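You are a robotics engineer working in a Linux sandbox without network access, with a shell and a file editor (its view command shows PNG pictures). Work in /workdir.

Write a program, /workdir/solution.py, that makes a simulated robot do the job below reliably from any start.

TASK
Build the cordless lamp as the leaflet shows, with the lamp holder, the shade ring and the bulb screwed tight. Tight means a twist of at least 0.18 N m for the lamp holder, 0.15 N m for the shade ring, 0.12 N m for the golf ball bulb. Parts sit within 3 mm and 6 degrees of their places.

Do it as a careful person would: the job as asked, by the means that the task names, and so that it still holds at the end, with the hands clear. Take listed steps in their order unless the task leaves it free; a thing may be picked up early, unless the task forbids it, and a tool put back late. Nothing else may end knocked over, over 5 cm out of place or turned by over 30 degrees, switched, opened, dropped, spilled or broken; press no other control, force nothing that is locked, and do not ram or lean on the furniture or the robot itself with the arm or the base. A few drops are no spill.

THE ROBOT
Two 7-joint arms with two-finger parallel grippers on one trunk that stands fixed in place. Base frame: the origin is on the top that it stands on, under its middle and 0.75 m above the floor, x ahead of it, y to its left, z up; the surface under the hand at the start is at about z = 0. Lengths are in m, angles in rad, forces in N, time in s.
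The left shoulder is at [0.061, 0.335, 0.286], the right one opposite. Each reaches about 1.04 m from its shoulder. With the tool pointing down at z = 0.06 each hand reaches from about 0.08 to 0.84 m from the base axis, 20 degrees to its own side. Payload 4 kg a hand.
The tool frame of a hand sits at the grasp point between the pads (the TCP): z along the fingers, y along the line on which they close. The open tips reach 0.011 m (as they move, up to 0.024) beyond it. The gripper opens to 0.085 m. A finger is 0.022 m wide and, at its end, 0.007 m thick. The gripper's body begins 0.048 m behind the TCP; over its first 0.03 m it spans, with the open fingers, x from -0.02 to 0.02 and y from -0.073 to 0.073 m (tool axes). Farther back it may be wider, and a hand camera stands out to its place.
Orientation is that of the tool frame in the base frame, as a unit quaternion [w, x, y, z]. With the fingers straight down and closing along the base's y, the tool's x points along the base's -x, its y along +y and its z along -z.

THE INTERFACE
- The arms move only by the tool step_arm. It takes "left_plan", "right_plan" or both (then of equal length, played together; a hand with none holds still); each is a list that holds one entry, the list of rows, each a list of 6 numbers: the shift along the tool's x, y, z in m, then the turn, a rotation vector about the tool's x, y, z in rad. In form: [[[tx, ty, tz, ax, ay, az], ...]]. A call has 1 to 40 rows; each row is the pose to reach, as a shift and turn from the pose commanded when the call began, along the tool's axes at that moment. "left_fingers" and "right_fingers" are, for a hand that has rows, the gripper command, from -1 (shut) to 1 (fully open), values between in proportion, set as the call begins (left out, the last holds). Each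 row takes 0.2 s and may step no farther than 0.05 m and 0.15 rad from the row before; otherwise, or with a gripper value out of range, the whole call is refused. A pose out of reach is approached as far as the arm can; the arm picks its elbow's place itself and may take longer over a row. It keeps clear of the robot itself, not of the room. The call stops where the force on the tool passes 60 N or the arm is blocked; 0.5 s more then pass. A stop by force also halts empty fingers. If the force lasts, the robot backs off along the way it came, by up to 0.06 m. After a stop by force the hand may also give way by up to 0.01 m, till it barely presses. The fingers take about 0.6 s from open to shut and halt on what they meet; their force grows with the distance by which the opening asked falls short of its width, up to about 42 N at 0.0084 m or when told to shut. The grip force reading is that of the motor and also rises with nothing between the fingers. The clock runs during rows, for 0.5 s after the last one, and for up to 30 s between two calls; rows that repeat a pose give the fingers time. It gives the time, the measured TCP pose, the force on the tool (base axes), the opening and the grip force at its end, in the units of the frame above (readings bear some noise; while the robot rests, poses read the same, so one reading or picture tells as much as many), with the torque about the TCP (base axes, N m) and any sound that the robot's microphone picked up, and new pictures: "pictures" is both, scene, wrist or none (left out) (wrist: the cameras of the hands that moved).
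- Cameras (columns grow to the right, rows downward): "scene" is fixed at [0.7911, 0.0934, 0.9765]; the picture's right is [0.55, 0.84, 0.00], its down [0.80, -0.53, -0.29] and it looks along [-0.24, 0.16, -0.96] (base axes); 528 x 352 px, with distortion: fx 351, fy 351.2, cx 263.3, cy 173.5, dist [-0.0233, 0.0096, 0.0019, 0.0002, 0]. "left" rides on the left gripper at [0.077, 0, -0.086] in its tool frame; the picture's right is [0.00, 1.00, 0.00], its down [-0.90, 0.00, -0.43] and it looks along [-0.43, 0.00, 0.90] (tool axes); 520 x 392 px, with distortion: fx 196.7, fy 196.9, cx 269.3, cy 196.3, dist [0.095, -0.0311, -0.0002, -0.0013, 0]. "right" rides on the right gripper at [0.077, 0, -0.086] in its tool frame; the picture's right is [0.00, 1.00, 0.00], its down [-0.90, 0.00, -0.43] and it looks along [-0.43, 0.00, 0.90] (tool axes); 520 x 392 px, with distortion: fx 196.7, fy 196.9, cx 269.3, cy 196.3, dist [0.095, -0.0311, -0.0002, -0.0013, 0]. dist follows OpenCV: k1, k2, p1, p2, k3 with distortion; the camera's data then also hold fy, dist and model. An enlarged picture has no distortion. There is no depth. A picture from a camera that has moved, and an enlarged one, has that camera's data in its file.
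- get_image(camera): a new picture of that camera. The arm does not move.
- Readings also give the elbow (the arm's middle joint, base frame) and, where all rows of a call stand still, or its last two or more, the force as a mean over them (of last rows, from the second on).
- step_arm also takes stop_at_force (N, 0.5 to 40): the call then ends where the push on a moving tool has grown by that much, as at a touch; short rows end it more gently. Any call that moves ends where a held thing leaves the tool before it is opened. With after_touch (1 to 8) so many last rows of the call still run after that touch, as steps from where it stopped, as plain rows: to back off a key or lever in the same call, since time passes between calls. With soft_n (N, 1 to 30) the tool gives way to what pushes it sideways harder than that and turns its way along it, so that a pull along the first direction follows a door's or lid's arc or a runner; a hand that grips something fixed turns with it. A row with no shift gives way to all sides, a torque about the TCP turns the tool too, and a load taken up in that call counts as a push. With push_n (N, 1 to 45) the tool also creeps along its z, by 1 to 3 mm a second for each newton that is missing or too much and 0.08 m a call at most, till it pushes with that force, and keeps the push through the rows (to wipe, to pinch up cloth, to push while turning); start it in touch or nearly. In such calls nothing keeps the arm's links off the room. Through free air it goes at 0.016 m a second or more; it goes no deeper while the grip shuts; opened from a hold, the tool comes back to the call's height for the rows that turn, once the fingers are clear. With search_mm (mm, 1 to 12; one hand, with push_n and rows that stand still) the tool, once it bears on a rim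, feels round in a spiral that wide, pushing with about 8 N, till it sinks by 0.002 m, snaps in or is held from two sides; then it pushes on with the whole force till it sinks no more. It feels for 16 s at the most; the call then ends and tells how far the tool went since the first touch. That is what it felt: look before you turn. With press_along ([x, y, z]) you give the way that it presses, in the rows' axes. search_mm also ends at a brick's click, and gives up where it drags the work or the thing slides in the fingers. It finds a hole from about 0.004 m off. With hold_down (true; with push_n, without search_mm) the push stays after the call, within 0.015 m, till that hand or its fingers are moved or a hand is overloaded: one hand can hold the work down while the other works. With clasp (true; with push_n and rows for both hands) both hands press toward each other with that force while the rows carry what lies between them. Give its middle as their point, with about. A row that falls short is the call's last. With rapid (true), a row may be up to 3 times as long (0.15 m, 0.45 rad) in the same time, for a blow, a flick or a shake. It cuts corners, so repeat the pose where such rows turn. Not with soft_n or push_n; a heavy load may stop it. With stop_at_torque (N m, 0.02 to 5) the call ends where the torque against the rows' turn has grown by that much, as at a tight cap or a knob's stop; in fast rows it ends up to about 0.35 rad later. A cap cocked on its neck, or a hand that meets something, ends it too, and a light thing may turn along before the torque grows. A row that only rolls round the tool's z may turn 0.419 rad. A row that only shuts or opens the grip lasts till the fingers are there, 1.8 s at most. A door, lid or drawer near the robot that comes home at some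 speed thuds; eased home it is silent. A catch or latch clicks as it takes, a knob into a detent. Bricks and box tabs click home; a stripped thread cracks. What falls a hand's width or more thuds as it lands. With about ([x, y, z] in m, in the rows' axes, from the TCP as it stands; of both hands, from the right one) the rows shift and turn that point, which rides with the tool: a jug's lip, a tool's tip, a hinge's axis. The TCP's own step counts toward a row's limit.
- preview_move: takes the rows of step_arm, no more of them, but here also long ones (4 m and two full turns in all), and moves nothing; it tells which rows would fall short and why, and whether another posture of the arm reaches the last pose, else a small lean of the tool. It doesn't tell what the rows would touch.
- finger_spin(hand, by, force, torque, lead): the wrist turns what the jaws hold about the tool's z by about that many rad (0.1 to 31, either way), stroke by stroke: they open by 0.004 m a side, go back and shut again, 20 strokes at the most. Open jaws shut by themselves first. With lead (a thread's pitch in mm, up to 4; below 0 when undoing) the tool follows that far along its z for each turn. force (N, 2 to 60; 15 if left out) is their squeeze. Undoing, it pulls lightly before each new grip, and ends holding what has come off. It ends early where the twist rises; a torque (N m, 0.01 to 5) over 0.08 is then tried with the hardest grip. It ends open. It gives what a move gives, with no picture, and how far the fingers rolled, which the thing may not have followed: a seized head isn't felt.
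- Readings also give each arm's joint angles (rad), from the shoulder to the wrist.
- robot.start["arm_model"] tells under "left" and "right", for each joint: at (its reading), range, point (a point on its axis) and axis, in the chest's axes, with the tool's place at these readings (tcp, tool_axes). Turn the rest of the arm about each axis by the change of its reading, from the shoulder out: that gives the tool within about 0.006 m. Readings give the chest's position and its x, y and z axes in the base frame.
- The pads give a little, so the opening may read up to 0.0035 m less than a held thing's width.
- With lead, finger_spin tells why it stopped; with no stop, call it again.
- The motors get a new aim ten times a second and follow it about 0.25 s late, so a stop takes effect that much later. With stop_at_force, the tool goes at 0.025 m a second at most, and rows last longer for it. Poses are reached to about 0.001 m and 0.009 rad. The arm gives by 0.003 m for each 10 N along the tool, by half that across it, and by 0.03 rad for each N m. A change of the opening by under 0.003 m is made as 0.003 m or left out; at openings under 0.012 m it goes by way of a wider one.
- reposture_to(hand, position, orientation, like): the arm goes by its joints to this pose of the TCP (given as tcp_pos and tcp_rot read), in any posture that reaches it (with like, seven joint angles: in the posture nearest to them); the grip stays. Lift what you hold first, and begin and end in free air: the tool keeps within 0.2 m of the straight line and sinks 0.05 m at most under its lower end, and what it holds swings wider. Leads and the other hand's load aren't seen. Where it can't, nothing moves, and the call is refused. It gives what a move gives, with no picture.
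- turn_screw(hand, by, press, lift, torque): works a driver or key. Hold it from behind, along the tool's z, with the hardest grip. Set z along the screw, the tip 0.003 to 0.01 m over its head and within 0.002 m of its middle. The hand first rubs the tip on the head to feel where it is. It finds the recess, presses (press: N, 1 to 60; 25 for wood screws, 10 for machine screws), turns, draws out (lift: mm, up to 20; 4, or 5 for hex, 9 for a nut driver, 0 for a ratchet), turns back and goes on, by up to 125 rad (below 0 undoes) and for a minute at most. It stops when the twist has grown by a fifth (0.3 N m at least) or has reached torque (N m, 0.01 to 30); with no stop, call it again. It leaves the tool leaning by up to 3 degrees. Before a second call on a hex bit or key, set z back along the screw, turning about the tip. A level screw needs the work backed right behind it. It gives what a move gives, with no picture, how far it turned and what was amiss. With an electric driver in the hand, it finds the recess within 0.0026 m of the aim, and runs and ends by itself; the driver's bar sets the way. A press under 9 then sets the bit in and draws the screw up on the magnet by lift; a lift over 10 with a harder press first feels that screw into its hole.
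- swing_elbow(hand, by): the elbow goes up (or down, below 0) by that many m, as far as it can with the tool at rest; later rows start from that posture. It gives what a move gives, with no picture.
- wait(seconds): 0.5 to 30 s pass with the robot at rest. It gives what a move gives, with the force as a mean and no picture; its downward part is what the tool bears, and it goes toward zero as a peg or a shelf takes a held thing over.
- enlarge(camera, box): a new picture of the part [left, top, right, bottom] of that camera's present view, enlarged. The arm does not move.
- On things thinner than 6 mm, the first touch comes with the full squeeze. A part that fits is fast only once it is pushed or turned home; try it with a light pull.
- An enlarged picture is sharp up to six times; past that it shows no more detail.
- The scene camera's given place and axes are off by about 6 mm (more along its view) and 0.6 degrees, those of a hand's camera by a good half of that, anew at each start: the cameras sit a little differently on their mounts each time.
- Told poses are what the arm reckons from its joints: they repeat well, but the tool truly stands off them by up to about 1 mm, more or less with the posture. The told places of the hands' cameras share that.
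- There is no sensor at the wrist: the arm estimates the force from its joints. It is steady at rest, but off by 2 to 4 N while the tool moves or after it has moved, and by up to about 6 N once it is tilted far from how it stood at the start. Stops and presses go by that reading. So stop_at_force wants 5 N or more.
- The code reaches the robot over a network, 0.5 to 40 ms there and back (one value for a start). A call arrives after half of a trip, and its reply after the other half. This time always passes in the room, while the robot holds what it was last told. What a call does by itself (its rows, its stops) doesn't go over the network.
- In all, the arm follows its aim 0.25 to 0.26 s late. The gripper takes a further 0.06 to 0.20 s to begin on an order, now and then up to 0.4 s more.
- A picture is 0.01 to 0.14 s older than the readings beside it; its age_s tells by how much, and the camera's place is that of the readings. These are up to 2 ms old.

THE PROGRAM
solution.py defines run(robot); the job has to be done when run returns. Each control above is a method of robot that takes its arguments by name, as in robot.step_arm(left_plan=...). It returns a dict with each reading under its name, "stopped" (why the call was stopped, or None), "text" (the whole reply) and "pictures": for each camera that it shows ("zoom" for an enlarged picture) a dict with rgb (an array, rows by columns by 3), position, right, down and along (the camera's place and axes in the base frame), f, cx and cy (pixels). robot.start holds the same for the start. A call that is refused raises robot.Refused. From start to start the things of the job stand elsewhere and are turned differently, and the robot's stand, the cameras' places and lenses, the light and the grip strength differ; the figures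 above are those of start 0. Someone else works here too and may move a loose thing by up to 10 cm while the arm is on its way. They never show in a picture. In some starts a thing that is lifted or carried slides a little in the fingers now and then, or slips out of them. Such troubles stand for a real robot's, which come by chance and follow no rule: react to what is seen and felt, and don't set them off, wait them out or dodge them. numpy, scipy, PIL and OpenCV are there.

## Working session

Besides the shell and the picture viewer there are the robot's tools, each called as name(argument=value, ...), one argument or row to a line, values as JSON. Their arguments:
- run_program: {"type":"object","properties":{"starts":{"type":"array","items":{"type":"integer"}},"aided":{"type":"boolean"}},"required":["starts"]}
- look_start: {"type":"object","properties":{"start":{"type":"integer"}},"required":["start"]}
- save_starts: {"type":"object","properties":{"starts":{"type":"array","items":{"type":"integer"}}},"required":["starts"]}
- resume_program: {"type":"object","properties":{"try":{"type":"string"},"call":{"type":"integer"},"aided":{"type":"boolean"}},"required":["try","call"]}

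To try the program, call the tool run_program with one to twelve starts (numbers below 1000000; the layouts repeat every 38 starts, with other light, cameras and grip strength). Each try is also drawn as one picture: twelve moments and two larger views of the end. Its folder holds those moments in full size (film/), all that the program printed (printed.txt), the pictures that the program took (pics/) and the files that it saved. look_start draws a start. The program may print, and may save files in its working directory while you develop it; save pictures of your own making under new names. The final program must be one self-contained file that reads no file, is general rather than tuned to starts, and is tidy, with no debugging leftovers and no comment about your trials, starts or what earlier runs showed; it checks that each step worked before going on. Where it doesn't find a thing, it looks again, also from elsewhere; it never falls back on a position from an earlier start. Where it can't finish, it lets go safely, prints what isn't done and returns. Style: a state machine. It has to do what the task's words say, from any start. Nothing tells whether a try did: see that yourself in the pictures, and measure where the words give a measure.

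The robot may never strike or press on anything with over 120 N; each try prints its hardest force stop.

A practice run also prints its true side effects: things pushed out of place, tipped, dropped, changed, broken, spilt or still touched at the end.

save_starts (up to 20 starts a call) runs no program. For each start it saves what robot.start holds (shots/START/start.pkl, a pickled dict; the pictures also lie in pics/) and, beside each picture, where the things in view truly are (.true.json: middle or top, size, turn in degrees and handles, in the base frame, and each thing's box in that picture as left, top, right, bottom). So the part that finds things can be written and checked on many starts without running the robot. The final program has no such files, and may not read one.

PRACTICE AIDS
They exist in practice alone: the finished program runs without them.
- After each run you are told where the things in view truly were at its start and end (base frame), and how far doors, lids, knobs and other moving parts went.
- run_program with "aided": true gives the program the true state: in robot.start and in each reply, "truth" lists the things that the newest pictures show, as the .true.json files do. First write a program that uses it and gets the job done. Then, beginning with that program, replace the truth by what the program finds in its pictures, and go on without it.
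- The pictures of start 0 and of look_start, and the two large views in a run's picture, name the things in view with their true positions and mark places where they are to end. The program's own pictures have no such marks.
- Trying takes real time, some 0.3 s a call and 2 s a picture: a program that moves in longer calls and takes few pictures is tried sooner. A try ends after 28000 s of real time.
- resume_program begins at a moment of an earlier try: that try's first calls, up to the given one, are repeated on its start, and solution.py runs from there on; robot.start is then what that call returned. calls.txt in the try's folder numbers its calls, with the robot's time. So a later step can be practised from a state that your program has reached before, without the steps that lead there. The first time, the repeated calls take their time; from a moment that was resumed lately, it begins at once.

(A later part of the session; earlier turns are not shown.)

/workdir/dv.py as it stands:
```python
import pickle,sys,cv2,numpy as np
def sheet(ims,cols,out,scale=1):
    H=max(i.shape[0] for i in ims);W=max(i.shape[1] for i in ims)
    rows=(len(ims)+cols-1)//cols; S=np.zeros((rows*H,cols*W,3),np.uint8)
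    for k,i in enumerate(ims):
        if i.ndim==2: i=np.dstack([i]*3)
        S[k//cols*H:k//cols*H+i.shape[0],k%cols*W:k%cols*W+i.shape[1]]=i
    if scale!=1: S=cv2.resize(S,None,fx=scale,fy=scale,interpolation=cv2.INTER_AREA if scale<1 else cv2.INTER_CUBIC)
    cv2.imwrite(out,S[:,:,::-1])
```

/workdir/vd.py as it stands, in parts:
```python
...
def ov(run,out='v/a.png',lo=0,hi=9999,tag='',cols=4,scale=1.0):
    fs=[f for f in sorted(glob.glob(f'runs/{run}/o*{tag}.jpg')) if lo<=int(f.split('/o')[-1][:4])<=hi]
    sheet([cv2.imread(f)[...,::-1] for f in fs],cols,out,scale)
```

run_program(
  starts=[21,4,3,7,10,11,13,14,15,16,17,18],
  aided=true,
)

```text
start 21: the program ran to its end; ended at 1103 s after 586 calls; force stops 0; side effects: none; picture: runs/022_start21/film.png
truly, at the start (base frame, m): lamp base middle [0.514, -0.324, 0.114], turned 13.0 degrees; foot collar middle [0.574, -0.562, 0.014], turned 50.0 degrees; large crystal ball middle [0.335, -0.519, 0.031], turned 159.0 degrees; spacer middle [0.493, -0.647, 0.011], turned 60.0 degrees; medium crystal ball middle [0.458, -0.572, 0.027], turned -165.0 degrees; spacer middle [0.431, -0.437, 0.011], turned 50.0 degrees; small crystal ball middle [0.519, -0.511, 0.022], turned -7.0 degrees; neck sleeve middle [0.495, -0.708, 0.017], turned 48.0 degrees; drum shade middle [0.693, -0.154, 0.05], turned 55.0 degrees; lamp holder middle [0.774, -0.309, 0.034], turned 55.0 degrees; shade ring middle [0.854, -0.244, 0.013], turned -5.0 degrees; golf ball bulb middle [0.898, -0.175, 0.023], turned -153.0 degrees; lamp stem tray middle [0.449, -0.556, 0.008], turned 50.0 degrees; cordless lamp leaflet middle [0.357, -0.143, 0.133], turned 63.0 degrees
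truly, at the end (base frame, m): lamp base middle [0.518, -0.323, 0.114], turned -1.0 degrees; foot collar middle [0.517, -0.324, 0.029], turned -102.0 degrees; large crystal ball middle [0.518, -0.324, 0.064], turned 35.0 degrees; spacer middle [0.518, -0.324, 0.151], turned -129.0 degrees; medium crystal ball middle [0.517, -0.323, 0.123], turned 24.0 degrees; spacer middle [0.518, -0.324, 0.096], turned 17.0 degrees; small crystal ball middle [0.518, -0.323, 0.174], turned -175.0 degrees; neck sleeve middle [0.517, -0.324, 0.203], turned -143.0 degrees; drum shade middle [0.519, -0.323, 0.262], turned 117.0 degrees; lamp holder middle [0.518, -0.323, 0.244], turned -26.0 degrees; shade ring middle [0.518, -0.323, 0.26], turned 171.0 degrees; golf ball bulb middle [0.518, -0.323, 0.282], turned -73.0 degrees
The lamp is built.
done 11 sim 1102.7 real 2549 again {'6:FIND': 3, '6:GRASP': 2, '9:FIND': 2, '9:GRASP': 2, '9:SET_DOWN': 1, '10:FIND': 2, '10:GRASP': 2, '10:SET_DOWN': 1, '10:ALIGN': 2}

start 4: the program ran to its end; ended at 1018 s after 538 calls; force stops 0; side effects: none; picture: runs/022_start4/film.png
truly, at the start (base frame, m): lamp base middle [0.49, -0.403, 0.114], turned 1.0 degrees; foot collar middle [0.451, -0.605, 0.014], turned 39.0 degrees; large crystal ball middle [0.21, -0.528, 0.031], turned 117.0 degrees; spacer middle [0.315, -0.688, 0.011], turned -174.0 degrees; medium crystal ball middle [0.324, -0.597, 0.027], turned 82.0 degrees; spacer middle [0.336, -0.454, 0.011], turned 39.0 degrees; small crystal ball middle [0.377, -0.536, 0.022], turned 39.0 degrees; neck sleeve middle [0.404, -0.678, 0.017], turned -82.0 degrees; drum shade middle [0.693, -0.255, 0.05], turned 63.0 degrees; lamp holder middle [0.707,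 -0.421, 0.034], turned 36.0 degrees; shade ring middle [0.772, -0.374, 0.013], turned 36.0 degrees; golf ball bulb middle [0.836, -0.327, 0.032], turned 36.0 degrees; cordless lamp leaflet middle [0.369, -0.152, 0.133], turned 33.0 degrees; lamp stem tray middle [0.33, -0.574, 0.008], turned 39.0 degrees
truly, at the end (base frame, m): lamp base middle [0.493, -0.406, 0.114], turned -43.0 degrees; foot collar middle [0.493, -0.407, 0.029], turned -164.0 degrees; large crystal ball middle [0.494, -0.406, 0.064], turned 27.0 degrees; spacer middle [0.493, -0.406, 0.096], turned -34.0 degrees; small crystal ball middle [0.492, -0.407, 0.174], turned -15.0 degrees; neck sleeve middle [0.493, -0.407, 0.203], turned 28.0 degrees; drum shade middle [0.491, -0.407, 0.262], turned 74.0 degrees; lamp holder middle [0.493, -0.406, 0.244], turned -75.0 degrees; shade ring middle [0.493, -0.406, 0.26], turned -5.0 degrees; golf ball bulb middle [0.493, -0.406, 0.282], turned 160.0 degrees
The lamp is built.
done 11 sim 1018.2 real 2353 again {'0:CALIBRATE': 2, '4:FIND': 2, '4:GRASP': 2, '4:SET_DOWN': 1}

start 3: the program ran to its end; ended at 1074 s after 583 calls; force stops 0; side effects: none; picture: runs/022_start3/film.png
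truly, at the start (base frame, m): lamp base middle [0.466, 0.222, 0.114], turned 24.0 degrees; foot collar middle [0.621, 0.123, 0.014], turned 121.0 degrees; large crystal ball middle [0.481, -0.072, 0.031], turned -107.0 degrees; spacer middle [0.674, 0.026, 0.011], turned 131.0 degrees; medium crystal ball middle [0.582, -0.042, 0.027], turned -164.0 degrees; spacer middle [0.457, 0.028, 0.011], turned 121.0 degrees; small crystal ball middle [0.544, 0.058, 0.022], turned 121.0 degrees; neck sleeve middle [0.682, -0.075, 0.012], turned -169.0 degrees; drum shade middle [0.298, 0.395, 0.05], turned 64.0 degrees; lamp holder middle [0.491, 0.394, 0.034], turned 121.0 degrees; shade ring middle [0.449, 0.462, 0.013], turned 121.0 degrees; golf ball bulb middle [0.386, 0.552, 0.022], turned -48.0 degrees; storm peg middle [0.47, -0.703, 0.243], turned -158.0 degrees; parcel label middle [0.471, -0.704, 0.125], turned -149.0 degrees; peg tray middle [0.517, -0.78, 0.237], turned -149.0 degrees; label feeder middle [0.484, -0.726, 0.088], turned -149.0 degrees
truly, at the end (base frame, m): lamp base middle [0.474, 0.223, 0.114], turned -51.0 degrees; foot collar middle [0.474, 0.223, 0.029], turned -1.0 degrees; large crystal ball middle [0.474, 0.223, 0.064], turned -156.0 degrees; spacer middle [0.474, 0.223, 0.151], turned -178.0 degrees; medium crystal ball middle [0.474, 0.223, 0.123], turned 80.0 degrees; spacer middle [0.474, 0.223, 0.096], turned 19.0 degrees; small crystal ball middle [0.475, 0.223, 0.174], turned 56.0 degrees; neck sleeve middle [0.475, 0.223, 0.203], turned 78.0 degrees; drum shade middle [0.473, 0.222, 0.262], turned -179.0 degrees; lamp holder middle [0.474, 0.223, 0.244], turned -100.0 degrees; shade ring middle [0.474, 0.223, 0.26], turned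 43.0 degrees; golf ball bulb middle [0.474, 0.223, 0.282], turned 23.0 degrees
The lamp is built.
done 11 sim 1073.9 real 2596 again {'8:FIND': 3, '8:GRASP': 2, '10:FIND': 2, '10:GRASP': 2, '10:SET_DOWN': 1, '10:ALIGN': 2}

start 7: the program ran to its end; ended at 1007 s after 501 calls; force stops 0; side effects: none; picture: runs/022_start7/film.png
truly, at the start (base frame, m): lamp base middle [0.384, -0.321, 0.114], turned 60.0 degrees; foot collar middle [0.373, -0.509, 0.014], turned 52.0 degrees; large crystal ball middle [0.162, -0.43, 0.031], turned 175.0 degrees; spacer middle [0.278, -0.607, 0.011], turned -27.0 degrees; medium crystal ball middle [0.102, -0.505, 0.027], turned 65.0 degrees; spacer middle [0.227, -0.387, 0.011], turned 52.0 degrees; small crystal ball middle [0.26, -0.466, 0.022], turned -131.0 degrees; neck sleeve middle [0.284, -0.699, 0.012], turned -134.0 degrees; drum shade middle [0.549, -0.095, 0.05], turned 50.0 degrees; lamp holder middle [0.582, -0.279, 0.034], turned 52.0 degrees; shade ring middle [0.632, -0.216, 0.013], turned 52.0 degrees; golf ball bulb middle [0.689, -0.122, 0.023], turned -136.0 degrees; lamp stem tray middle [0.248, -0.506, 0.008], turned 52.0 degrees; lamp shade tray middle [0.553, -0.155, 0.012], turned 52.0 degrees; teal shorts middle [0.606, 0.151, 0.036], its own corners (two of the hem, then the upper outer ends) [[0.543, 0.141, 0.006], [0.639, 0.083, 0.006], [0.636, 0.054, 0.03], [0.513, 0.111, 0.01]], the middle of its top edge [0.664, 0.088, 0.05], 19% lying open; cordless lamp leaflet middle [0.214, -0.084, 0.133], turned 50.0 degrees
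truly, at the end (base frame, m): lamp base middle [0.384, -0.321, 0.114], turned 58.0 degrees; foot collar middle [0.385, -0.321, 0.029], turned -74.0 degrees; large crystal ball middle [0.385, -0.321, 0.064], turned 131.0 degrees; medium crystal ball middle [0.385, -0.321, 0.123], turned 14.0 degrees; small crystal ball middle [0.385, -0.321, 0.174], turned -68.0 degrees; neck sleeve middle [0.385, -0.321, 0.203], turned -130.0 degrees; drum shade middle [0.384, -0.321, 0.262], turned 58.0 degrees; lamp holder middle [0.384, -0.321, 0.244], turned 77.0 degrees; shade ring middle [0.384, -0.321, 0.26], turned 70.0 degrees; golf ball bulb middle [0.384, -0.321, 0.282], turned 168.0 degrees
The lamp is built.
done 11 sim 1006.7 real 2269 again {'9:FIND': 3, '10:ALIGN': 2}

start 10: the program ran to its end; ended at 1031 s after 535 calls; force stops 0; side effects: none; picture: runs/022_start10/film.png
truly, at the start (base frame, m): lamp base middle [0.49, -0.355, 0.114], turned -114.0 degrees; foot collar middle [0.522, -0.58, 0.014], turned 48.0 degrees; large crystal ball middle [0.33, -0.51, 0.031], turned 48.0 degrees; spacer middle [0.418, -0.696, 0.011], turned 48.0 degrees; medium crystal ball middle [0.388, -0.603, 0.027], turned -52.0 degrees; spacer middle [0.383, -0.45, 0.011], turned 48.0 degrees; small crystal ball middle [0.483, -0.528, 0.022], turned -164.0 degrees; neck sleeve middle [0.457, -0.606, 0.017], turned -172.0 degrees; drum shade middle [0.689, -0.191, 0.05], turned 43.0 degrees; lamp holder middle [0.736, -0.359, 0.034], turned 43.0 degrees; shade ring middle [0.766, -0.286, 0.013], turned -116.0 degrees; golf ball bulb middle [0.889, -0.264, 0.023], turned 101.0 degrees; cordless lamp leaflet middle [0.366, -0.147, 0.133], turned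 42.0 degrees; lamp stem tray middle [0.397, -0.57, 0.008], turned 48.0 degrees
truly, at the end (base frame, m): lamp base middle [0.494, -0.355, 0.114], turned -177.0 degrees; foot collar middle [0.494, -0.355, 0.029], turned 16.0 degrees; large crystal ball middle [0.494, -0.356, 0.064], turned -125.0 degrees; medium crystal ball middle [0.494, -0.355, 0.123], turned 105.0 degrees; spacer middle [0.493, -0.355, 0.096], turned -14.0 degrees; small crystal ball middle [0.493, -0.355, 0.174], turned -20.0 degrees; neck sleeve middle [0.493, -0.355, 0.203], turned -41.0 degrees; drum shade middle [0.495, -0.356, 0.262], turned -61.0 degrees; lamp holder middle [0.494, -0.355, 0.244], turned -135.0 degrees; shade ring middle [0.494, -0.355, 0.26], turned 107.0 degrees; golf ball bulb middle [0.494, -0.355, 0.282], turned 2.0 degrees
The lamp is built.
done 11 sim 1031.2 real 2352 again {'10:FIND': 2, '10:GRASP': 2, '10:SET_DOWN': 1, '10:ALIGN': 2}

start 11: the program ran to its end; ended at 299 s after 164 calls; force stops 0; side effects: none; picture: runs/022_start11/film.png
truly, at the start (base frame, m): lamp base middle [0.403, 0.167, 0.114], turned 19.0 degrees; foot collar middle [0.592, 0.117, 0.014], turned 120.0 degrees; large crystal ball middle [0.523, -0.109, 0.031], turned -105.0 degrees; spacer middle [0.684, -0.027, 0.011], turned 64.0 degrees; medium crystal ball middle [0.615, -0.044, 0.027], turned -176.0 degrees; spacer middle [0.425, 0.025, 0.011], turned 120.0 degrees; small crystal ball middle [0.489, 0.075, 0.022], turned -85.0 degrees; neck sleeve middle [0.63, 0.052, 0.017], turned 120.0 degrees; drum shade middle [0.262, 0.399, 0.05], turned 59.0 degrees; lamp holder middle [0.447, 0.385, 0.034], turned 122.0 degrees; shade ring middle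 [0.405, 0.453, 0.013], turned 122.0 degrees; golf ball bulb middle [0.394, 0.522, 0.022], turned -177.0 degrees; lamp shade tray middle [0.32, 0.4, 0.012], turned 122.0 degrees; cordless lamp leaflet middle [0.167, 0.061, 0.133], turned 119.0 degrees; lamp stem tray middle [0.543, 0.001, 0.008], turned 120.0 degrees
truly, at the end (base frame, m): lamp base middle [0.403, 0.167, 0.114], turned 19.0 degrees; foot collar middle [0.592, 0.117, 0.014], turned 120.0 degrees; large crystal ball middle [0.523, -0.109, 0.031], turned -105.0 degrees; spacer middle [0.684, -0.027, 0.011], turned 64.0 degrees; medium crystal ball middle [0.615, -0.044, 0.027], turned -176.0 degrees; spacer middle [0.425, 0.025, 0.011], turned 120.0 degrees; small crystal ball middle [0.489, 0.075, 0.022], turned -85.0 degrees; neck sleeve middle [0.63, 0.052, 0.017], turned 120.0 degrees; drum shade middle [0.262, 0.399, 0.05], turned 59.0 degrees; lamp holder middle [0.447, 0.385, 0.034], turned 122.0 degrees; shade ring middle [0.405, 0.453, 0.013], turned 122.0 degrees; golf ball bulb middle [0.394, 0.522, 0.022], turned -177.0 degrees
Not done: foot collar, large ball, spacer, medium ball, spacer, small ball, neck sleeve, lamp holder, shade, shade ring, bulb
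done 0 sim 298.9 real 415 again {'0:CALIBRATE': 10}

start 13: the program ran to its end; ended at 965 s after 507 calls; force stops 0; side effects: none; picture: runs/022_start13/film.png
truly, at the start (base frame, m): lamp base middle [0.527, 0.326, 0.114], turned -148.0 degrees; foot collar middle [0.677, 0.252, 0.014], turned 133.0 degrees; large crystal ball middle [0.63, 0.017, 0.031], turned -42.0 degrees; spacer middle [0.783, 0.138, 0.011], turned 133.0 degrees; medium crystal ball middle [0.706, 0.13, 0.027], turned -128.0 degrees; spacer middle [0.535, 0.125, 0.011], turned 133.0 degrees; small crystal ball middle [0.591, 0.187, 0.022], turned -49.0 degrees; neck sleeve middle [0.801, 0.214, 0.012], turned -69.0 degrees; drum shade middle [0.303, 0.448, 0.05], turned 134.0 degrees; lamp holder middle [0.471, 0.497, 0.034], turned 134.0 degrees; shade ring middle [0.393, 0.563, 0.013], turned 178.0 degrees; golf ball bulb middle [0.373, 0.64, 0.023], turned -116.0 degrees; cordless lamp leaflet middle [0.28, 0.087, 0.133], turned 123.0 degrees; lamp shade tray middle [0.343, 0.486, 0.012], turned 134.0 degrees
truly, at the end (base frame, m): lamp base middle [0.528, 0.324, 0.114], turned -174.0 degrees; foot collar middle [0.528, 0.325, 0.029], turned 85.0 degrees; large crystal ball middle [0.528, 0.323, 0.064], turned -51.0 degrees; medium crystal ball middle [0.528, 0.325, 0.123], turned -137.0 degrees; spacer middle [0.528, 0.325, 0.096], turned 88.0 degrees; small crystal ball middle [0.528, 0.325, 0.174], turned -105.0 degrees; neck sleeve middle [0.528, 0.325, 0.203], turned 143.0 degrees; drum shade middle [0.529, 0.324, 0.262], turned -56.0 degrees; lamp holder middle [0.528, 0.324, 0.244], turned 171.0 degrees; shade ring middle [0.528, 0.324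, 0.26], turned 110.0 degrees; golf ball bulb middle [0.528, 0.324, 0.282], turned 104.0 degrees
The lamp is built.
done 11 sim 965.4 real 2256 again {'10:FIND': 2, '10:GRASP': 2, '10:SET_DOWN': 1, '10:ALIGN': 2}

start 14: the program ran to its end; ended at 977 s after 535 calls; force stops 0; side effects: none; picture: runs/022_start14/film.png
truly, at the start (base frame, m): lamp base middle [0.461, 0.166, 0.114], turned -80.0 degrees; foot collar middle [0.652, 0.134, 0.014], turned 124.0 degrees; large crystal ball middle [0.536, -0.034, 0.031], turned 124.0 degrees; spacer middle [0.718, -0.003, 0.011], turned 1.0 degrees; medium crystal ball middle [0.621, -0.064, 0.027], turned 107.0 degrees; spacer middle [0.492, 0.032, 0.011], turned 124.0 degrees; small crystal ball middle [0.578, 0.066, 0.022], turned 124.0 degrees; neck sleeve middle [0.806, -0.008, 0.012], turned -89.0 degrees; drum shade middle [0.318, 0.403, 0.05], turned 61.0 degrees; lamp holder middle [0.521, 0.416, 0.034], turned 127.0 degrees; shade ring middle [0.473, 0.48, 0.013], turned 127.0 degrees; golf ball bulb middle [0.398, 0.545, 0.023], turned -36.0 degrees; cordless lamp leaflet middle [0.226, 0.041, 0.133], turned 117.0 degrees; lamp stem tray middle [0.611, 0.016, 0.008], turned 124.0 degrees; lamp shade tray middle [0.393, 0.42, 0.012], turned 127.0 degrees
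truly, at the end (base frame, m): lamp base middle [0.464, 0.168, 0.114], turned -116.0 degrees; foot collar middle [0.465, 0.168, 0.029], turned 23.0 degrees; large crystal ball middle [0.465, 0.168, 0.064], turned 68.0 degrees; spacer middle [0.465, 0.167, 0.151], turned -178.0 degrees; medium crystal ball middle [0.465, 0.167, 0.123], turned 69.0 degrees; spacer middle [0.464, 0.167, 0.096], turned 67.0 degrees; small crystal ball middle [0.465, 0.167, 0.174], turned 77.0 degrees; neck sleeve middle [0.465, 0.168, 0.203], turned 171.0 degrees; drum shade middle [0.464, 0.167, 0.262], turned 121.0 degrees; lamp holder middle [0.464, 0.168, 0.244], turned -158.0 degrees; shade ring middle [0.464, 0.168, 0.26], turned 9.0 degrees; golf ball bulb middle [0.464, 0.168, 0.282], turned -37.0 degrees
The lamp is built.
done 11 sim 977.3 real 2350 again {'10:ALIGN': 2}

start 15: the program ran to its end; ended at 997 s after 519 calls; force stops 0; side effects: none; picture: runs/022_start15/film.png
truly, at the start (base frame, m): lamp base middle [0.396, -0.305, 0.114], turned -18.0 degrees; foot collar middle [0.428, -0.512, 0.014], turned 52.0 degrees; large crystal ball middle [0.323, -0.528, 0.031], turned 46.0 degrees; spacer middle [0.333, -0.635, 0.011], turned 52.0 degrees; medium crystal ball middle [0.188, -0.533, 0.027], turned 100.0 degrees; spacer middle [0.281, -0.392, 0.011], turned 52.0 degrees; small crystal ball middle [0.369, -0.444, 0.022], turned -44.0 degrees; neck sleeve middle [0.307, -0.599, 0.017], turned 140.0 degrees; drum shade middle [0.578, -0.094, 0.05], turned -141.0 degrees; lamp holder middle [0.632, -0.268, 0.034], turned 51.0 degrees; shade ring middle [0.711, -0.213, 0.013], turned -121.0 degrees; golf ball bulb middle [0.741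, -0.118, 0.024], turned -134.0 degrees; cordless lamp leaflet middle [0.296, -0.039, 0.133], turned 46.0 degrees; lamp stem tray middle [0.303, -0.511, 0.008], turned 52.0 degrees; lamp shade tray middle [0.603, -0.143, 0.012], turned 51.0 degrees; teal shorts middle [0.655, 0.149, 0.036], its own corners (two of the hem, then the upper outer ends) [[0.593, 0.139, 0.006], [0.689, 0.081, 0.006], [0.687, 0.053, 0.03], [0.563, 0.108, 0.01]], the middle of its top edge [0.714, 0.086, 0.05], 19% lying open
truly, at the end (base frame, m): lamp base middle [0.396, -0.304, 0.114], turned -50.0 degrees; foot collar middle [0.397, -0.304, 0.029], turned 55.0 degrees; large crystal ball middle [0.397, -0.305, 0.064], turned -83.0 degrees; medium crystal ball middle [0.395, -0.304, 0.123], turned -37.0 degrees; spacer middle [0.396, -0.305, 0.096], turned 8.0 degrees; small crystal ball middle [0.395, -0.305, 0.174], turned -37.0 degrees; neck sleeve middle [0.396, -0.305, 0.203], turned -23.0 degrees; drum shade middle [0.395, -0.305, 0.262], turned -174.0 degrees; lamp holder middle [0.396, -0.304, 0.244], turned -77.0 degrees; shade ring middle [0.396, -0.304, 0.26], turned -137.0 degrees; golf ball bulb middle [0.396, -0.304, 0.282], turned 58.0 degrees
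The lamp is built.
done 11 sim 996.6 real 2347 again {'10:ALIGN': 2}

start 16: the program ran to its end; ended at 1001 s after 524 calls; force stops 0; side effects: none; picture: runs/022_start16/film.png
truly, at the start (base frame, m): lamp base middle [0.39, -0.429, 0.114], turned 38.0 degrees; foot collar middle [0.316, -0.586, 0.014], turned 43.0 degrees; large crystal ball middle [0.083, -0.525, 0.031], turned 114.0 degrees; spacer middle [0.202, -0.691, 0.011], turned 43.0 degrees; medium crystal ball middle [0.209, -0.594, 0.027], turned 129.0 degrees; spacer middle [0.19, -0.443, 0.011], turned 43.0 degrees; small crystal ball middle [0.221, -0.507, 0.022], turned -59.0 degrees; neck sleeve middle [0.172, -0.658, 0.017], turned -117.0 degrees; drum shade middle [0.51, -0.215, 0.05], turned -76.0 degrees; lamp holder middle [0.546, -0.401, 0.034], turned 41.0 degrees; shade ring middle [0.607, -0.348, 0.013], turned 41.0 degrees; golf ball bulb middle [0.696, -0.272, 0.025], turned -147.0 degrees; cordless lamp leaflet middle [0.273, -0.091, 0.133], turned 40.0 degrees; teal shorts middle [0.649, 0.03, 0.036], its own corners (two of the hem, then the upper outer ends) [[0.586, 0.029, 0.006], [0.671, -0.043, 0.006], [0.664, -0.071, 0.03], [0.551, 0.004, 0.01]], the middle of its top edge [0.696, -0.042, 0.05], 19% lying open; lamp stem tray middle [0.193, -0.563, 0.008], turned 43.0 degrees; sea board middle [0.339, 0.048, -0.111], turned 129.0 degrees
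truly, at the end (base frame, m): lamp base middle [0.392, -0.428, 0.114], turned -28.0 degrees; foot collar middle [0.393, -0.428, 0.029], turned -151.0 degrees; large crystal ball middle [0.393, -0.428, 0.064], turned 10.0 degrees; spacer middle [0.393, -0.428, 0.151], turned 41.0 degrees; medium crystal ball middle [0.393, -0.429, 0.123], turned 138.0 degrees; spacer middle [0.392, -0.428, 0.096], turned 6.0 degrees; small crystal ball middle [0.392, -0.429, 0.174], turned -111.0 degrees; neck sleeve middle [0.392, -0.429, 0.203], turned 46.0 degrees; drum shade middle [0.391, -0.43, 0.262], turned -156.0 degrees; lamp holder middle [0.392, -0.428, 0.244], turned -58.0 degrees; shade ring middle [0.392, -0.428, 0.26], turned -117.0 degrees; golf ball bulb middle [0.392, -0.428, 0.282], turned 132.0 degrees
The lamp is built.
done 11 sim 1000.6 real 2308 again {'9:FIND': 3, '9:GRASP': 2, '10:ALIGN': 2}

start 17: the program ran to its end; ended at 1068 s after 568 calls; force stops 0; side effects: none; picture: runs/022_start17/film.png
truly, at the start (base frame, m): lamp base middle [0.472, 0.244, 0.114], turned 121.0 degrees; foot collar middle [0.667, 0.164, 0.014], turned 126.0 degrees; large crystal ball middle [0.596, -0.089, 0.031], turned 157.0 degrees; spacer middle [0.757, 0.038, 0.011], turned 126.0 degrees; medium crystal ball middle [0.643, 0.011, 0.027], turned 19.0 degrees; spacer middle [0.509, 0.058, 0.011], turned 126.0 degrees; small crystal ball middle [0.611, 0.207, 0.017], turned 118.0 degrees; neck sleeve middle [0.71, 0.103, 0.017], turned 126.0 degrees; drum shade middle [0.303, 0.438, 0.05], turned -93.0 degrees; lamp holder middle [0.505, 0.43, 0.034], turned 126.0 degrees; shade ring middle [0.44, 0.536, 0.013], turned 96.0 degrees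; golf ball bulb middle [0.405, 0.592, 0.022], turned 93.0 degrees; cordless lamp leaflet middle [0.243, 0.07, 0.133], turned 119.0 degrees; lamp stem tray middle [0.629, 0.045, 0.008], turned 126.0 degrees; lamp shade tray middle [0.377, 0.437, 0.012], turned 126.0 degrees
truly, at the end (base frame, m): lamp base middle [0.477, 0.244, 0.114], turned 81.0 degrees; foot collar middle [0.477, 0.245, 0.029], turned 28.0 degrees; large crystal ball middle [0.477, 0.243, 0.064], turned 73.0 degrees; medium crystal ball middle [0.478, 0.244, 0.123], turned -44.0 degrees; spacer middle [0.478, 0.244, 0.096], turned 87.0 degrees; small crystal ball middle [0.478, 0.244, 0.174], turned 62.0 degrees; neck sleeve middle [0.478, 0.244, 0.203], turned 80.0 degrees; drum shade middle [0.476, 0.244, 0.262], turned 67.0 degrees; lamp holder middle [0.477, 0.244, 0.244], turned 49.0 degrees; shade ring middle [0.477, 0.244, 0.26], turned 165.0 degrees; golf ball bulb middle [0.477, 0.244, 0.282], turned 168.0 degrees
The lamp is built.
done 11 sim 1068.4 real 2516 again {'0:FIND': 2, '0:GRASP': 2, '0:RECOVER': 1, '10:FIND': 2, '10:GRASP': 2, '10:SET_DOWN': 1, '10:ALIGN': 2}

start 18: the program ran to its end; ended at 1049 s after 524 calls; force stops 0; side effects: none; picture: runs/022_start18/film.png
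truly, at the start (base frame, m): lamp base middle [0.494, -0.358, 0.114], turned 38.0 degrees; foot collar middle [0.452, -0.563, 0.014], turned 44.0 degrees; large crystal ball middle [0.266, -0.478, 0.031], turned 44.0 degrees; spacer middle [0.327, -0.635, 0.011], turned -174.0 degrees; medium crystal ball middle [0.225, -0.564, 0.027], turned 127.0 degrees; spacer middle [0.324, -0.423, 0.011], turned 44.0 degrees; small crystal ball middle [0.372, -0.501, 0.022], turned 44.0 degrees; neck sleeve middle [0.264, -0.679, 0.012], turned -119.0 degrees; drum shade middle [0.641, -0.197, 0.05], turned 44.0 degrees; lamp holder middle [0.691, -0.364, 0.034], turned 44.0 degrees; shade ring middle [0.768, -0.299, 0.013], turned 139.0 degrees; golf ball bulb middle [0.839, -0.255, 0.022], turned -49.0 degrees; cordless lamp leaflet middle [0.359, -0.096, 0.133], turned 34.0 degrees; lamp stem tray middle [0.329, -0.543, 0.008], turned 44.0 degrees; teal shorts middle [0.773, 0.059, 0.036], its own corners (two of the hem, then the upper outer ends) [[0.71, 0.058, 0.006], [0.797, -0.013, 0.006], [0.79, -0.041, 0.03], [0.675, 0.032, 0.01]], the middle of its top edge [0.822, -0.012, 0.05], 19% lying open; lamp shade tray middle [0.679, -0.236, 0.012], turned 44.0 degrees
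truly, at the end (base frame, m): lamp base middle [0.495, -0.356, 0.114], turned 16.0 degrees; large crystal ball middle [0.495, -0.357, 0.064], turned -96.0 degrees; medium crystal ball middle [0.494, -0.357, 0.123], turned -27.0 degrees; spacer middle [0.494, -0.357, 0.096], turned -13.0 degrees; small crystal ball middle [0.495, -0.356, 0.174], turned 21.0 degrees; neck sleeve middle [0.495, -0.357, 0.203], turned 76.0 degrees; drum shade middle [0.495, -0.356, 0.262], turned 133.0 degrees; lamp holder middle [0.495, -0.356, 0.244], turned -2.0 degrees; shade ring middle [0.495, -0.356, 0.26], turned 41.0 degrees; golf ball bulb middle [0.495, -0.356, 0.282], turned -93.0 degrees
The lamp is built.
done 11 sim 1049.4 real 2374 again {'0:FIND': 2, '0:GRASP': 2, '0:RECOVER': 1, '10:ALIGN': 2}
```

```bash
cd /workdir; grep "fit\|MOUNT\|FAIL" runs/022_start11/log.txt | head -24 | sed 's/  */ /g' | cut -c1-170; grep -h MOUNT runs/022_*/log.txt | sed 's/  */ /g' | cut -c1-150 | grep -v "c1[0-9][0-9]\|c[5-9][0-9]"; python3 tw.py 022; python3 -c "
from vd import *
ov('022_start11',lo=5,hi=28,tag='fit',cols=4,scale=0.7)"
```

```text
[ 22.9 r 27 c10] fit lamp base 0.96 moved [-1.3 -0. 1.2] at [399.2 166.1 11.3] err [ -3.8 -0.9 -102.7] tilt 0.1/0
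[ 28.4 r 33 c12] fit rod tip 0.63 moved [ 18.4 -24.8 -0. ] at [417.6 141.2 223. ] err [ 14.6 -25.8 109. ] tilt 0.0/0
[ 28.4 r 34 c13] fit lamp base 0.9 moved [ 5.3 -2.6 2.3] at [404.5 163.4 12.3] err [ 1.5 -3.6 -101.7] tilt 0.0/0
[ 32.2 r 40 c15] fit rod tip 0.83 moved [ 3.4 -2.8 -0. ] at [402.6 163.2 223. ] err [ -0.4 -3.8 109. ] tilt 0.0/0
[ 40.1 r 51 c18] fit rod tip 0.78 moved [0.3 1.5 0. ] at [399.4 167.5 223. ] err [ -3.6 0.5 109. ] tilt 0.0/0
[ 40.1 r 52 c19] fit lamp base 0.9 moved [-0.1 0.9 2.4] at [399.1 166.9 12.4] err [ -3.9 -0.1 -101.6] tilt 0.0/0
[ 42.9 r 57 c21] fit rod tip 0.83 moved [ 0.9 -0.9 0. ] at [400.1 165.1 223. ] err [ -2.9 -1.9 109. ] tilt 0.0/0
[ 42.9 r 57 c22] fit lamp base 0.9 moved [ 0.6 -0.2 0.3] at [399.8 165.8 10.3] err [ -3.2 -1.2 -103.7] tilt 0.0/0
[ 48.0 r 64 c24] fit rod tip 0.83 moved [2.5 3.7 0. ] at [401.7 169.7 223. ] err [ -1.3 2.7 109. ] tilt 0.0/0
[ 51.8 r 69 c26] fit rod tip 0.72 moved [4.1 3.5 0. ] at [403.3 169.6 223. ] err [ 0.3 2.6 109. ] tilt 0.0/0
[ 51.8 r 69 c27] fit lamp base 0.89 moved [4.6 3.9 2.2] at [403.8 170. 12.2] err [ 0.8 3. -101.8] tilt 0.0/0
[ 51.8 r 69 c27] MOUNT 10 [-1.4 -1.9 0.8] [ 4.3 -2.3 6. ] axis [403.1 166.5 0. ] miss 17.6
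[ 61.3 r 81 c30] fit rod tip 0.64 moved [ 16.3 -25.2 -0. ] at [419.4 141.4 223. ] err [ 16.4 -25.6 109. ] tilt 0.0/0
[ 61.3 r 82 c31] fit lamp base 0.91 moved [ 1.2 -3.1 2. ] at [404.3 163.4 12. ] err [ 1.3 -3.6 -102. ] tilt 0.0/0
[ 65.1 r 86 c33] fit rod tip 0.84 moved [-0.8 -3.3 -0. ] at [402.3 163.2 223. ] err [ -0.7 -3.8 109. ] tilt 0.0/0
[ 70.1 r 94 c35] fit rod tip 0.77 moved [-3.6 0.7 0. ] at [399.5 167.2 223. ] err [ -3.5 0.2 109. ] tilt 0.0/0
[ 70.1 r 95 c36] fit lamp base 0.9 moved [-3.9 -0.2 2.8] at [399.2 166.4 12.8] err [ -3.8 -0.6 -101.2] tilt 0.0/0
[ 73.0 r 99 c38] fit rod tip 0.77 moved [-3.1 -1.4 0. ] at [400. 165.1 223. ] err [ -3. -1.9 109. ] tilt 0.0/0
[ 73.0 r 100 c39] fit lamp base 0.93 moved [-3.4 -0.8 0.1] at [399.7 165.7 10.1] err [ -3.3 -1.3 -103.9] tilt 0.0/0
[ 78.0 r 107 c41] fit rod tip 0.85 moved [-1.3 3.1 0. ] at [401.8 169.6 223. ] err [ -1.2 2.6 109. ] tilt 0.0/0
[ 81.8 r 111 c43] fit rod tip 0.7 moved [0.3 3.1 0. ] at [403.4 169.6 223. ] err [ 0.4 2.6 109. ] tilt 0.0/0
[ 81.8 r 112 c44] fit lamp base 0.88 moved [1.1 3.4 2. ] at [404.1 170. 12. ] err [ 1.1 3. -102. ] tilt 0.0/0
[ 81.8 r 112 c44] MOUNT 10 [-1.5 -2. 0.7] [ 4.2 -1.7 4.9] axis [403.1 166.4 0. ] miss 17.1
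[ 91.3 r 122 c47] fit rod tip 0.63 moved [ 16.3 -25.5 0. ] at [419.5 140.9 223. ] err [ 16.5 -26.1 109. ] tilt 0.0/0
[ 48.2 r 67 c26] MOUNT 10 [-2. 3.8 -1.2] [2.6 0.5 0.6] axis [ 489.6 -354.5 0. ] miss 0.4
[ 51.8 r 69 c27] MOUNT 10 [-1.4 -1.9 0.8] [ 4.3 -2.3 6. ] axis [403.1 166.5 0. ] miss 17.6
[ 81.8 r 112 c44] MOUNT 10 [-1.5 -2. 0.7] [ 4.2 -1.7 4.9] axis [403.1 166.4 0. ] miss 17.1
[ 47.0 r 66 c25] MOUNT 10 [-4.7 0.9 3.7] [-3. 1.5 1.5] axis [527.6 326.7 0. ] miss 0.5
[ 47.5 r 62 c25] MOUNT 10 [-5.1 0.4 0.1] [-0.3 -2.4 -0.4] axis [461.3 165.1 0. ] miss 0.6
[ 47.4 r 64 c25] MOUNT 10 [ 1. 3.3 -4.1] [2.5 0.6 0.1] axis [ 396.2 -305.5 0. ] miss 0.7
[ 45.9 r 67 c25] MOUNT 10 [-0.7 -0.7 7.5] [ 1.8 -4.3 1. ] axis [ 389.7 -428.5 0. ] miss 1.4
[ 48.1 r 64 c26] MOUNT 10 [-1.6 -2.2 -2. ] [3.5 2.5 7.6] axis [472.2 244.5 0. ] miss 0.4
[ 48.7 r 67 c26] MOUNT 10 [-3.5 -4.1 -0.5] [-0.6 -0.5 9. ] axis [ 493.6 -358.1 0. ] miss 0.7
[ 46.7 r 65 c25] MOUNT 10 [-4. -0.4 -5.7] [-5.9 2. -0.6] axis [ 514.2 -323.3 0. ] miss 1.5
[ 46.9 r 64 c25] MOUNT 10 [-0.9 -3.2 -1.3] [-0.7 -0.7 -3.4] axis [465.8 222.8 0. ] miss 0.9
[ 47.8 r 66 c25] MOUNT 10 [-4.2 1.8 -5.5] [ 2.3 -1. 1.3] axis [ 490.2 -402.8 0. ] miss 22.1
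[ 78.2 r 107 c42] MOUNT 10 [-4.3 2.7 -4.2] [ 5.5 -0.8 0.9] axis [ 490.2 -402.9 0. ] miss 0.6
[ 47.3 r 67 c25] MOUNT 10 [-0.1 1. -1. ] [ 3.5 -0.2 1. ] axis [ 383.6 -321.6 0. ] miss 0.5
start10
   holder base 36 lder 48 | 0 0.19 0.33 0.43 0.41 0.43 0.31 0.45 @26.88
   e ring base 15 lder 51 ring 9 shade -3 | 9 0.07 0.00 0.09 0.04 0.08 0.20 0.27 @19.35
   l bulb base 12 lder 52 ring 9 bulb 0 shade -4 | 0.09 0.03 0.02 0.09 0.06 0.18 0.31 @15.96
start11
start13
   holder base 8 lder 48 |  -0.08 0.01 0.08 0.20 0.24 0.43 0.45 @26.13
   e ring base 5 lder 49 ring 8 shade -1 | .05 -0.01 -0.10 -0.02 0.03 0.06 0.41 @19.10
   l bulb base 13 lder 50 ring 8 bulb 0 shade -2 | 0.10 0.07 0.05 -0.09 0.04 0.21 0.22 @15.96
start14
   holder base 18 lder 46 | 2 0.25 0.29 0.33 0.24 0.42 0.38 0.31 @26.88
   e ring base 5 lder 50 ring 9 shade -2 | 0 0.09 0.02 0.11 0.04 0.23 0.15 0.28 @19.85
   l bulb base 13 lder 51 ring 9 bulb 1 shade -3 |  -0.06 0.11 0.13 0.03 0.05 0.26 0.31 @15.96
start15
   holder base 19 lder 52 | 7 0.07 0.09 0.20 0.33 0.41 0.37 0.50 @26.38
   e ring base 5 lder 53 ring 9 shade -1 |  -0.07 0.10 0.29 0.05 0.08 0.15 0.35 @19.10
   l bulb base 8 lder 56 ring 9 bulb 0 shade -4 | 0.23 0.18 -0.08 -0.04 0.16 0.19 0.31 @15.96
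start16
   holder base 30 lder 48 | 2 0.10 0.19 0.26 0.43 0.40 0.22 0.46 @26.63
   e ring base 27 lder 54 ring 9 shade -7 |  0.10 0.02 -0.04 0.10 0.17 0.21 0.33 @19.60
   l bulb base 9 lder 55 ring 9 bulb -1 shade -8 | 0.00 0.00 0.01 0.01 0.01 0.21 0.44 @15.96
start17
   holder base 31 lder 46 | 2 0.30 0.41 0.44 0.39 0.40 0.38 0.34 @27.13
   e ring base 1 lder 51 ring 8 shade -11 | 3 0.04 0.14 0.04 0.23 0.22 0.24 0.26 @19.85
   l bulb base 8 lder 54 ring 9 bulb 0 shade -14 | 0.04 0.04 0.07 0.06 0.15 0.14 0.34 @15.96
start18
   holder base 7 lder 48 | -0.10 -0.02 0.16 0.24 0.30 0.38 0.48 @26.13
   e ring base 15 lder 51 ring 9 shade -2 | 9 0.03 0.02 0.02 0.05 0.03 0.22 0.28 @19.35
   l bulb base 0 lder 52 ring 9 bulb -1 shade -3 | -0.02 0.05 0.06 0.00 0.13 0.23 @15.71
start21
   holder base 11 lder 49 | 7 0.28 0.32 0.43 0.18 0.43 0.28 0.48 @27.13
   e ring base 0 lder 51 ring 7 shade -1 |  -0.05 0.04 0.10 0.23 0.13 0.24 0.26 @19.85
   l bulb base 3 lder 51 ring 8 bulb 0 shade -2 | 0.08 0.08 -0.05 -0.01 0.08 0.18 0.23 @15.96
start3
   holder base 26 lder 42 | 9 0.42 0.29 0.35 0.21 0.30 0.24 0.32 @27.38
   e ring base 46 lder 46 ring 8 shade -5 | 3 0.10 0.16 0.20 0.24 0.06 0.01 0.32 @23.85
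   l bulb base 3 lder 50 ring 8 bulb 0 shade -8 | 0.08 -0.07 0.02 -0.04 0.04 0.20 0.25 @15.96
start4
   holder base 17 lder 48 | -0.15 -0.13 0.15 0.21 0.35 0.35 0.52 @26.38
   e ring base 13 lder 52 ring 9 shade -3 | 7 0.02 0.05 0.05 0.05 0.06 0.20 0.25 @19.35
   l bulb base 14 lder 52 ring 9 bulb 0 shade -3 | .09 -0.08 -0.11 0.04 -0.13 0.09 0.29 @15.96
start7
   holder base 0 lder 44 | 3 0.02 0.10 0.10 0.16 0.42 0.36 0.46 @26.13
   e ring base 1 lder 45 ring 8 shade -1 |  0.03 0.08 0.02 0.03 -0.02 0.07 0.26 @19.10
   l bulb base 1 lder 45 ring 7 bulb 0 shade 0 | 0.02 0.02 -0.01 0.15 -0.01 0.13 0.22 @15.71
```

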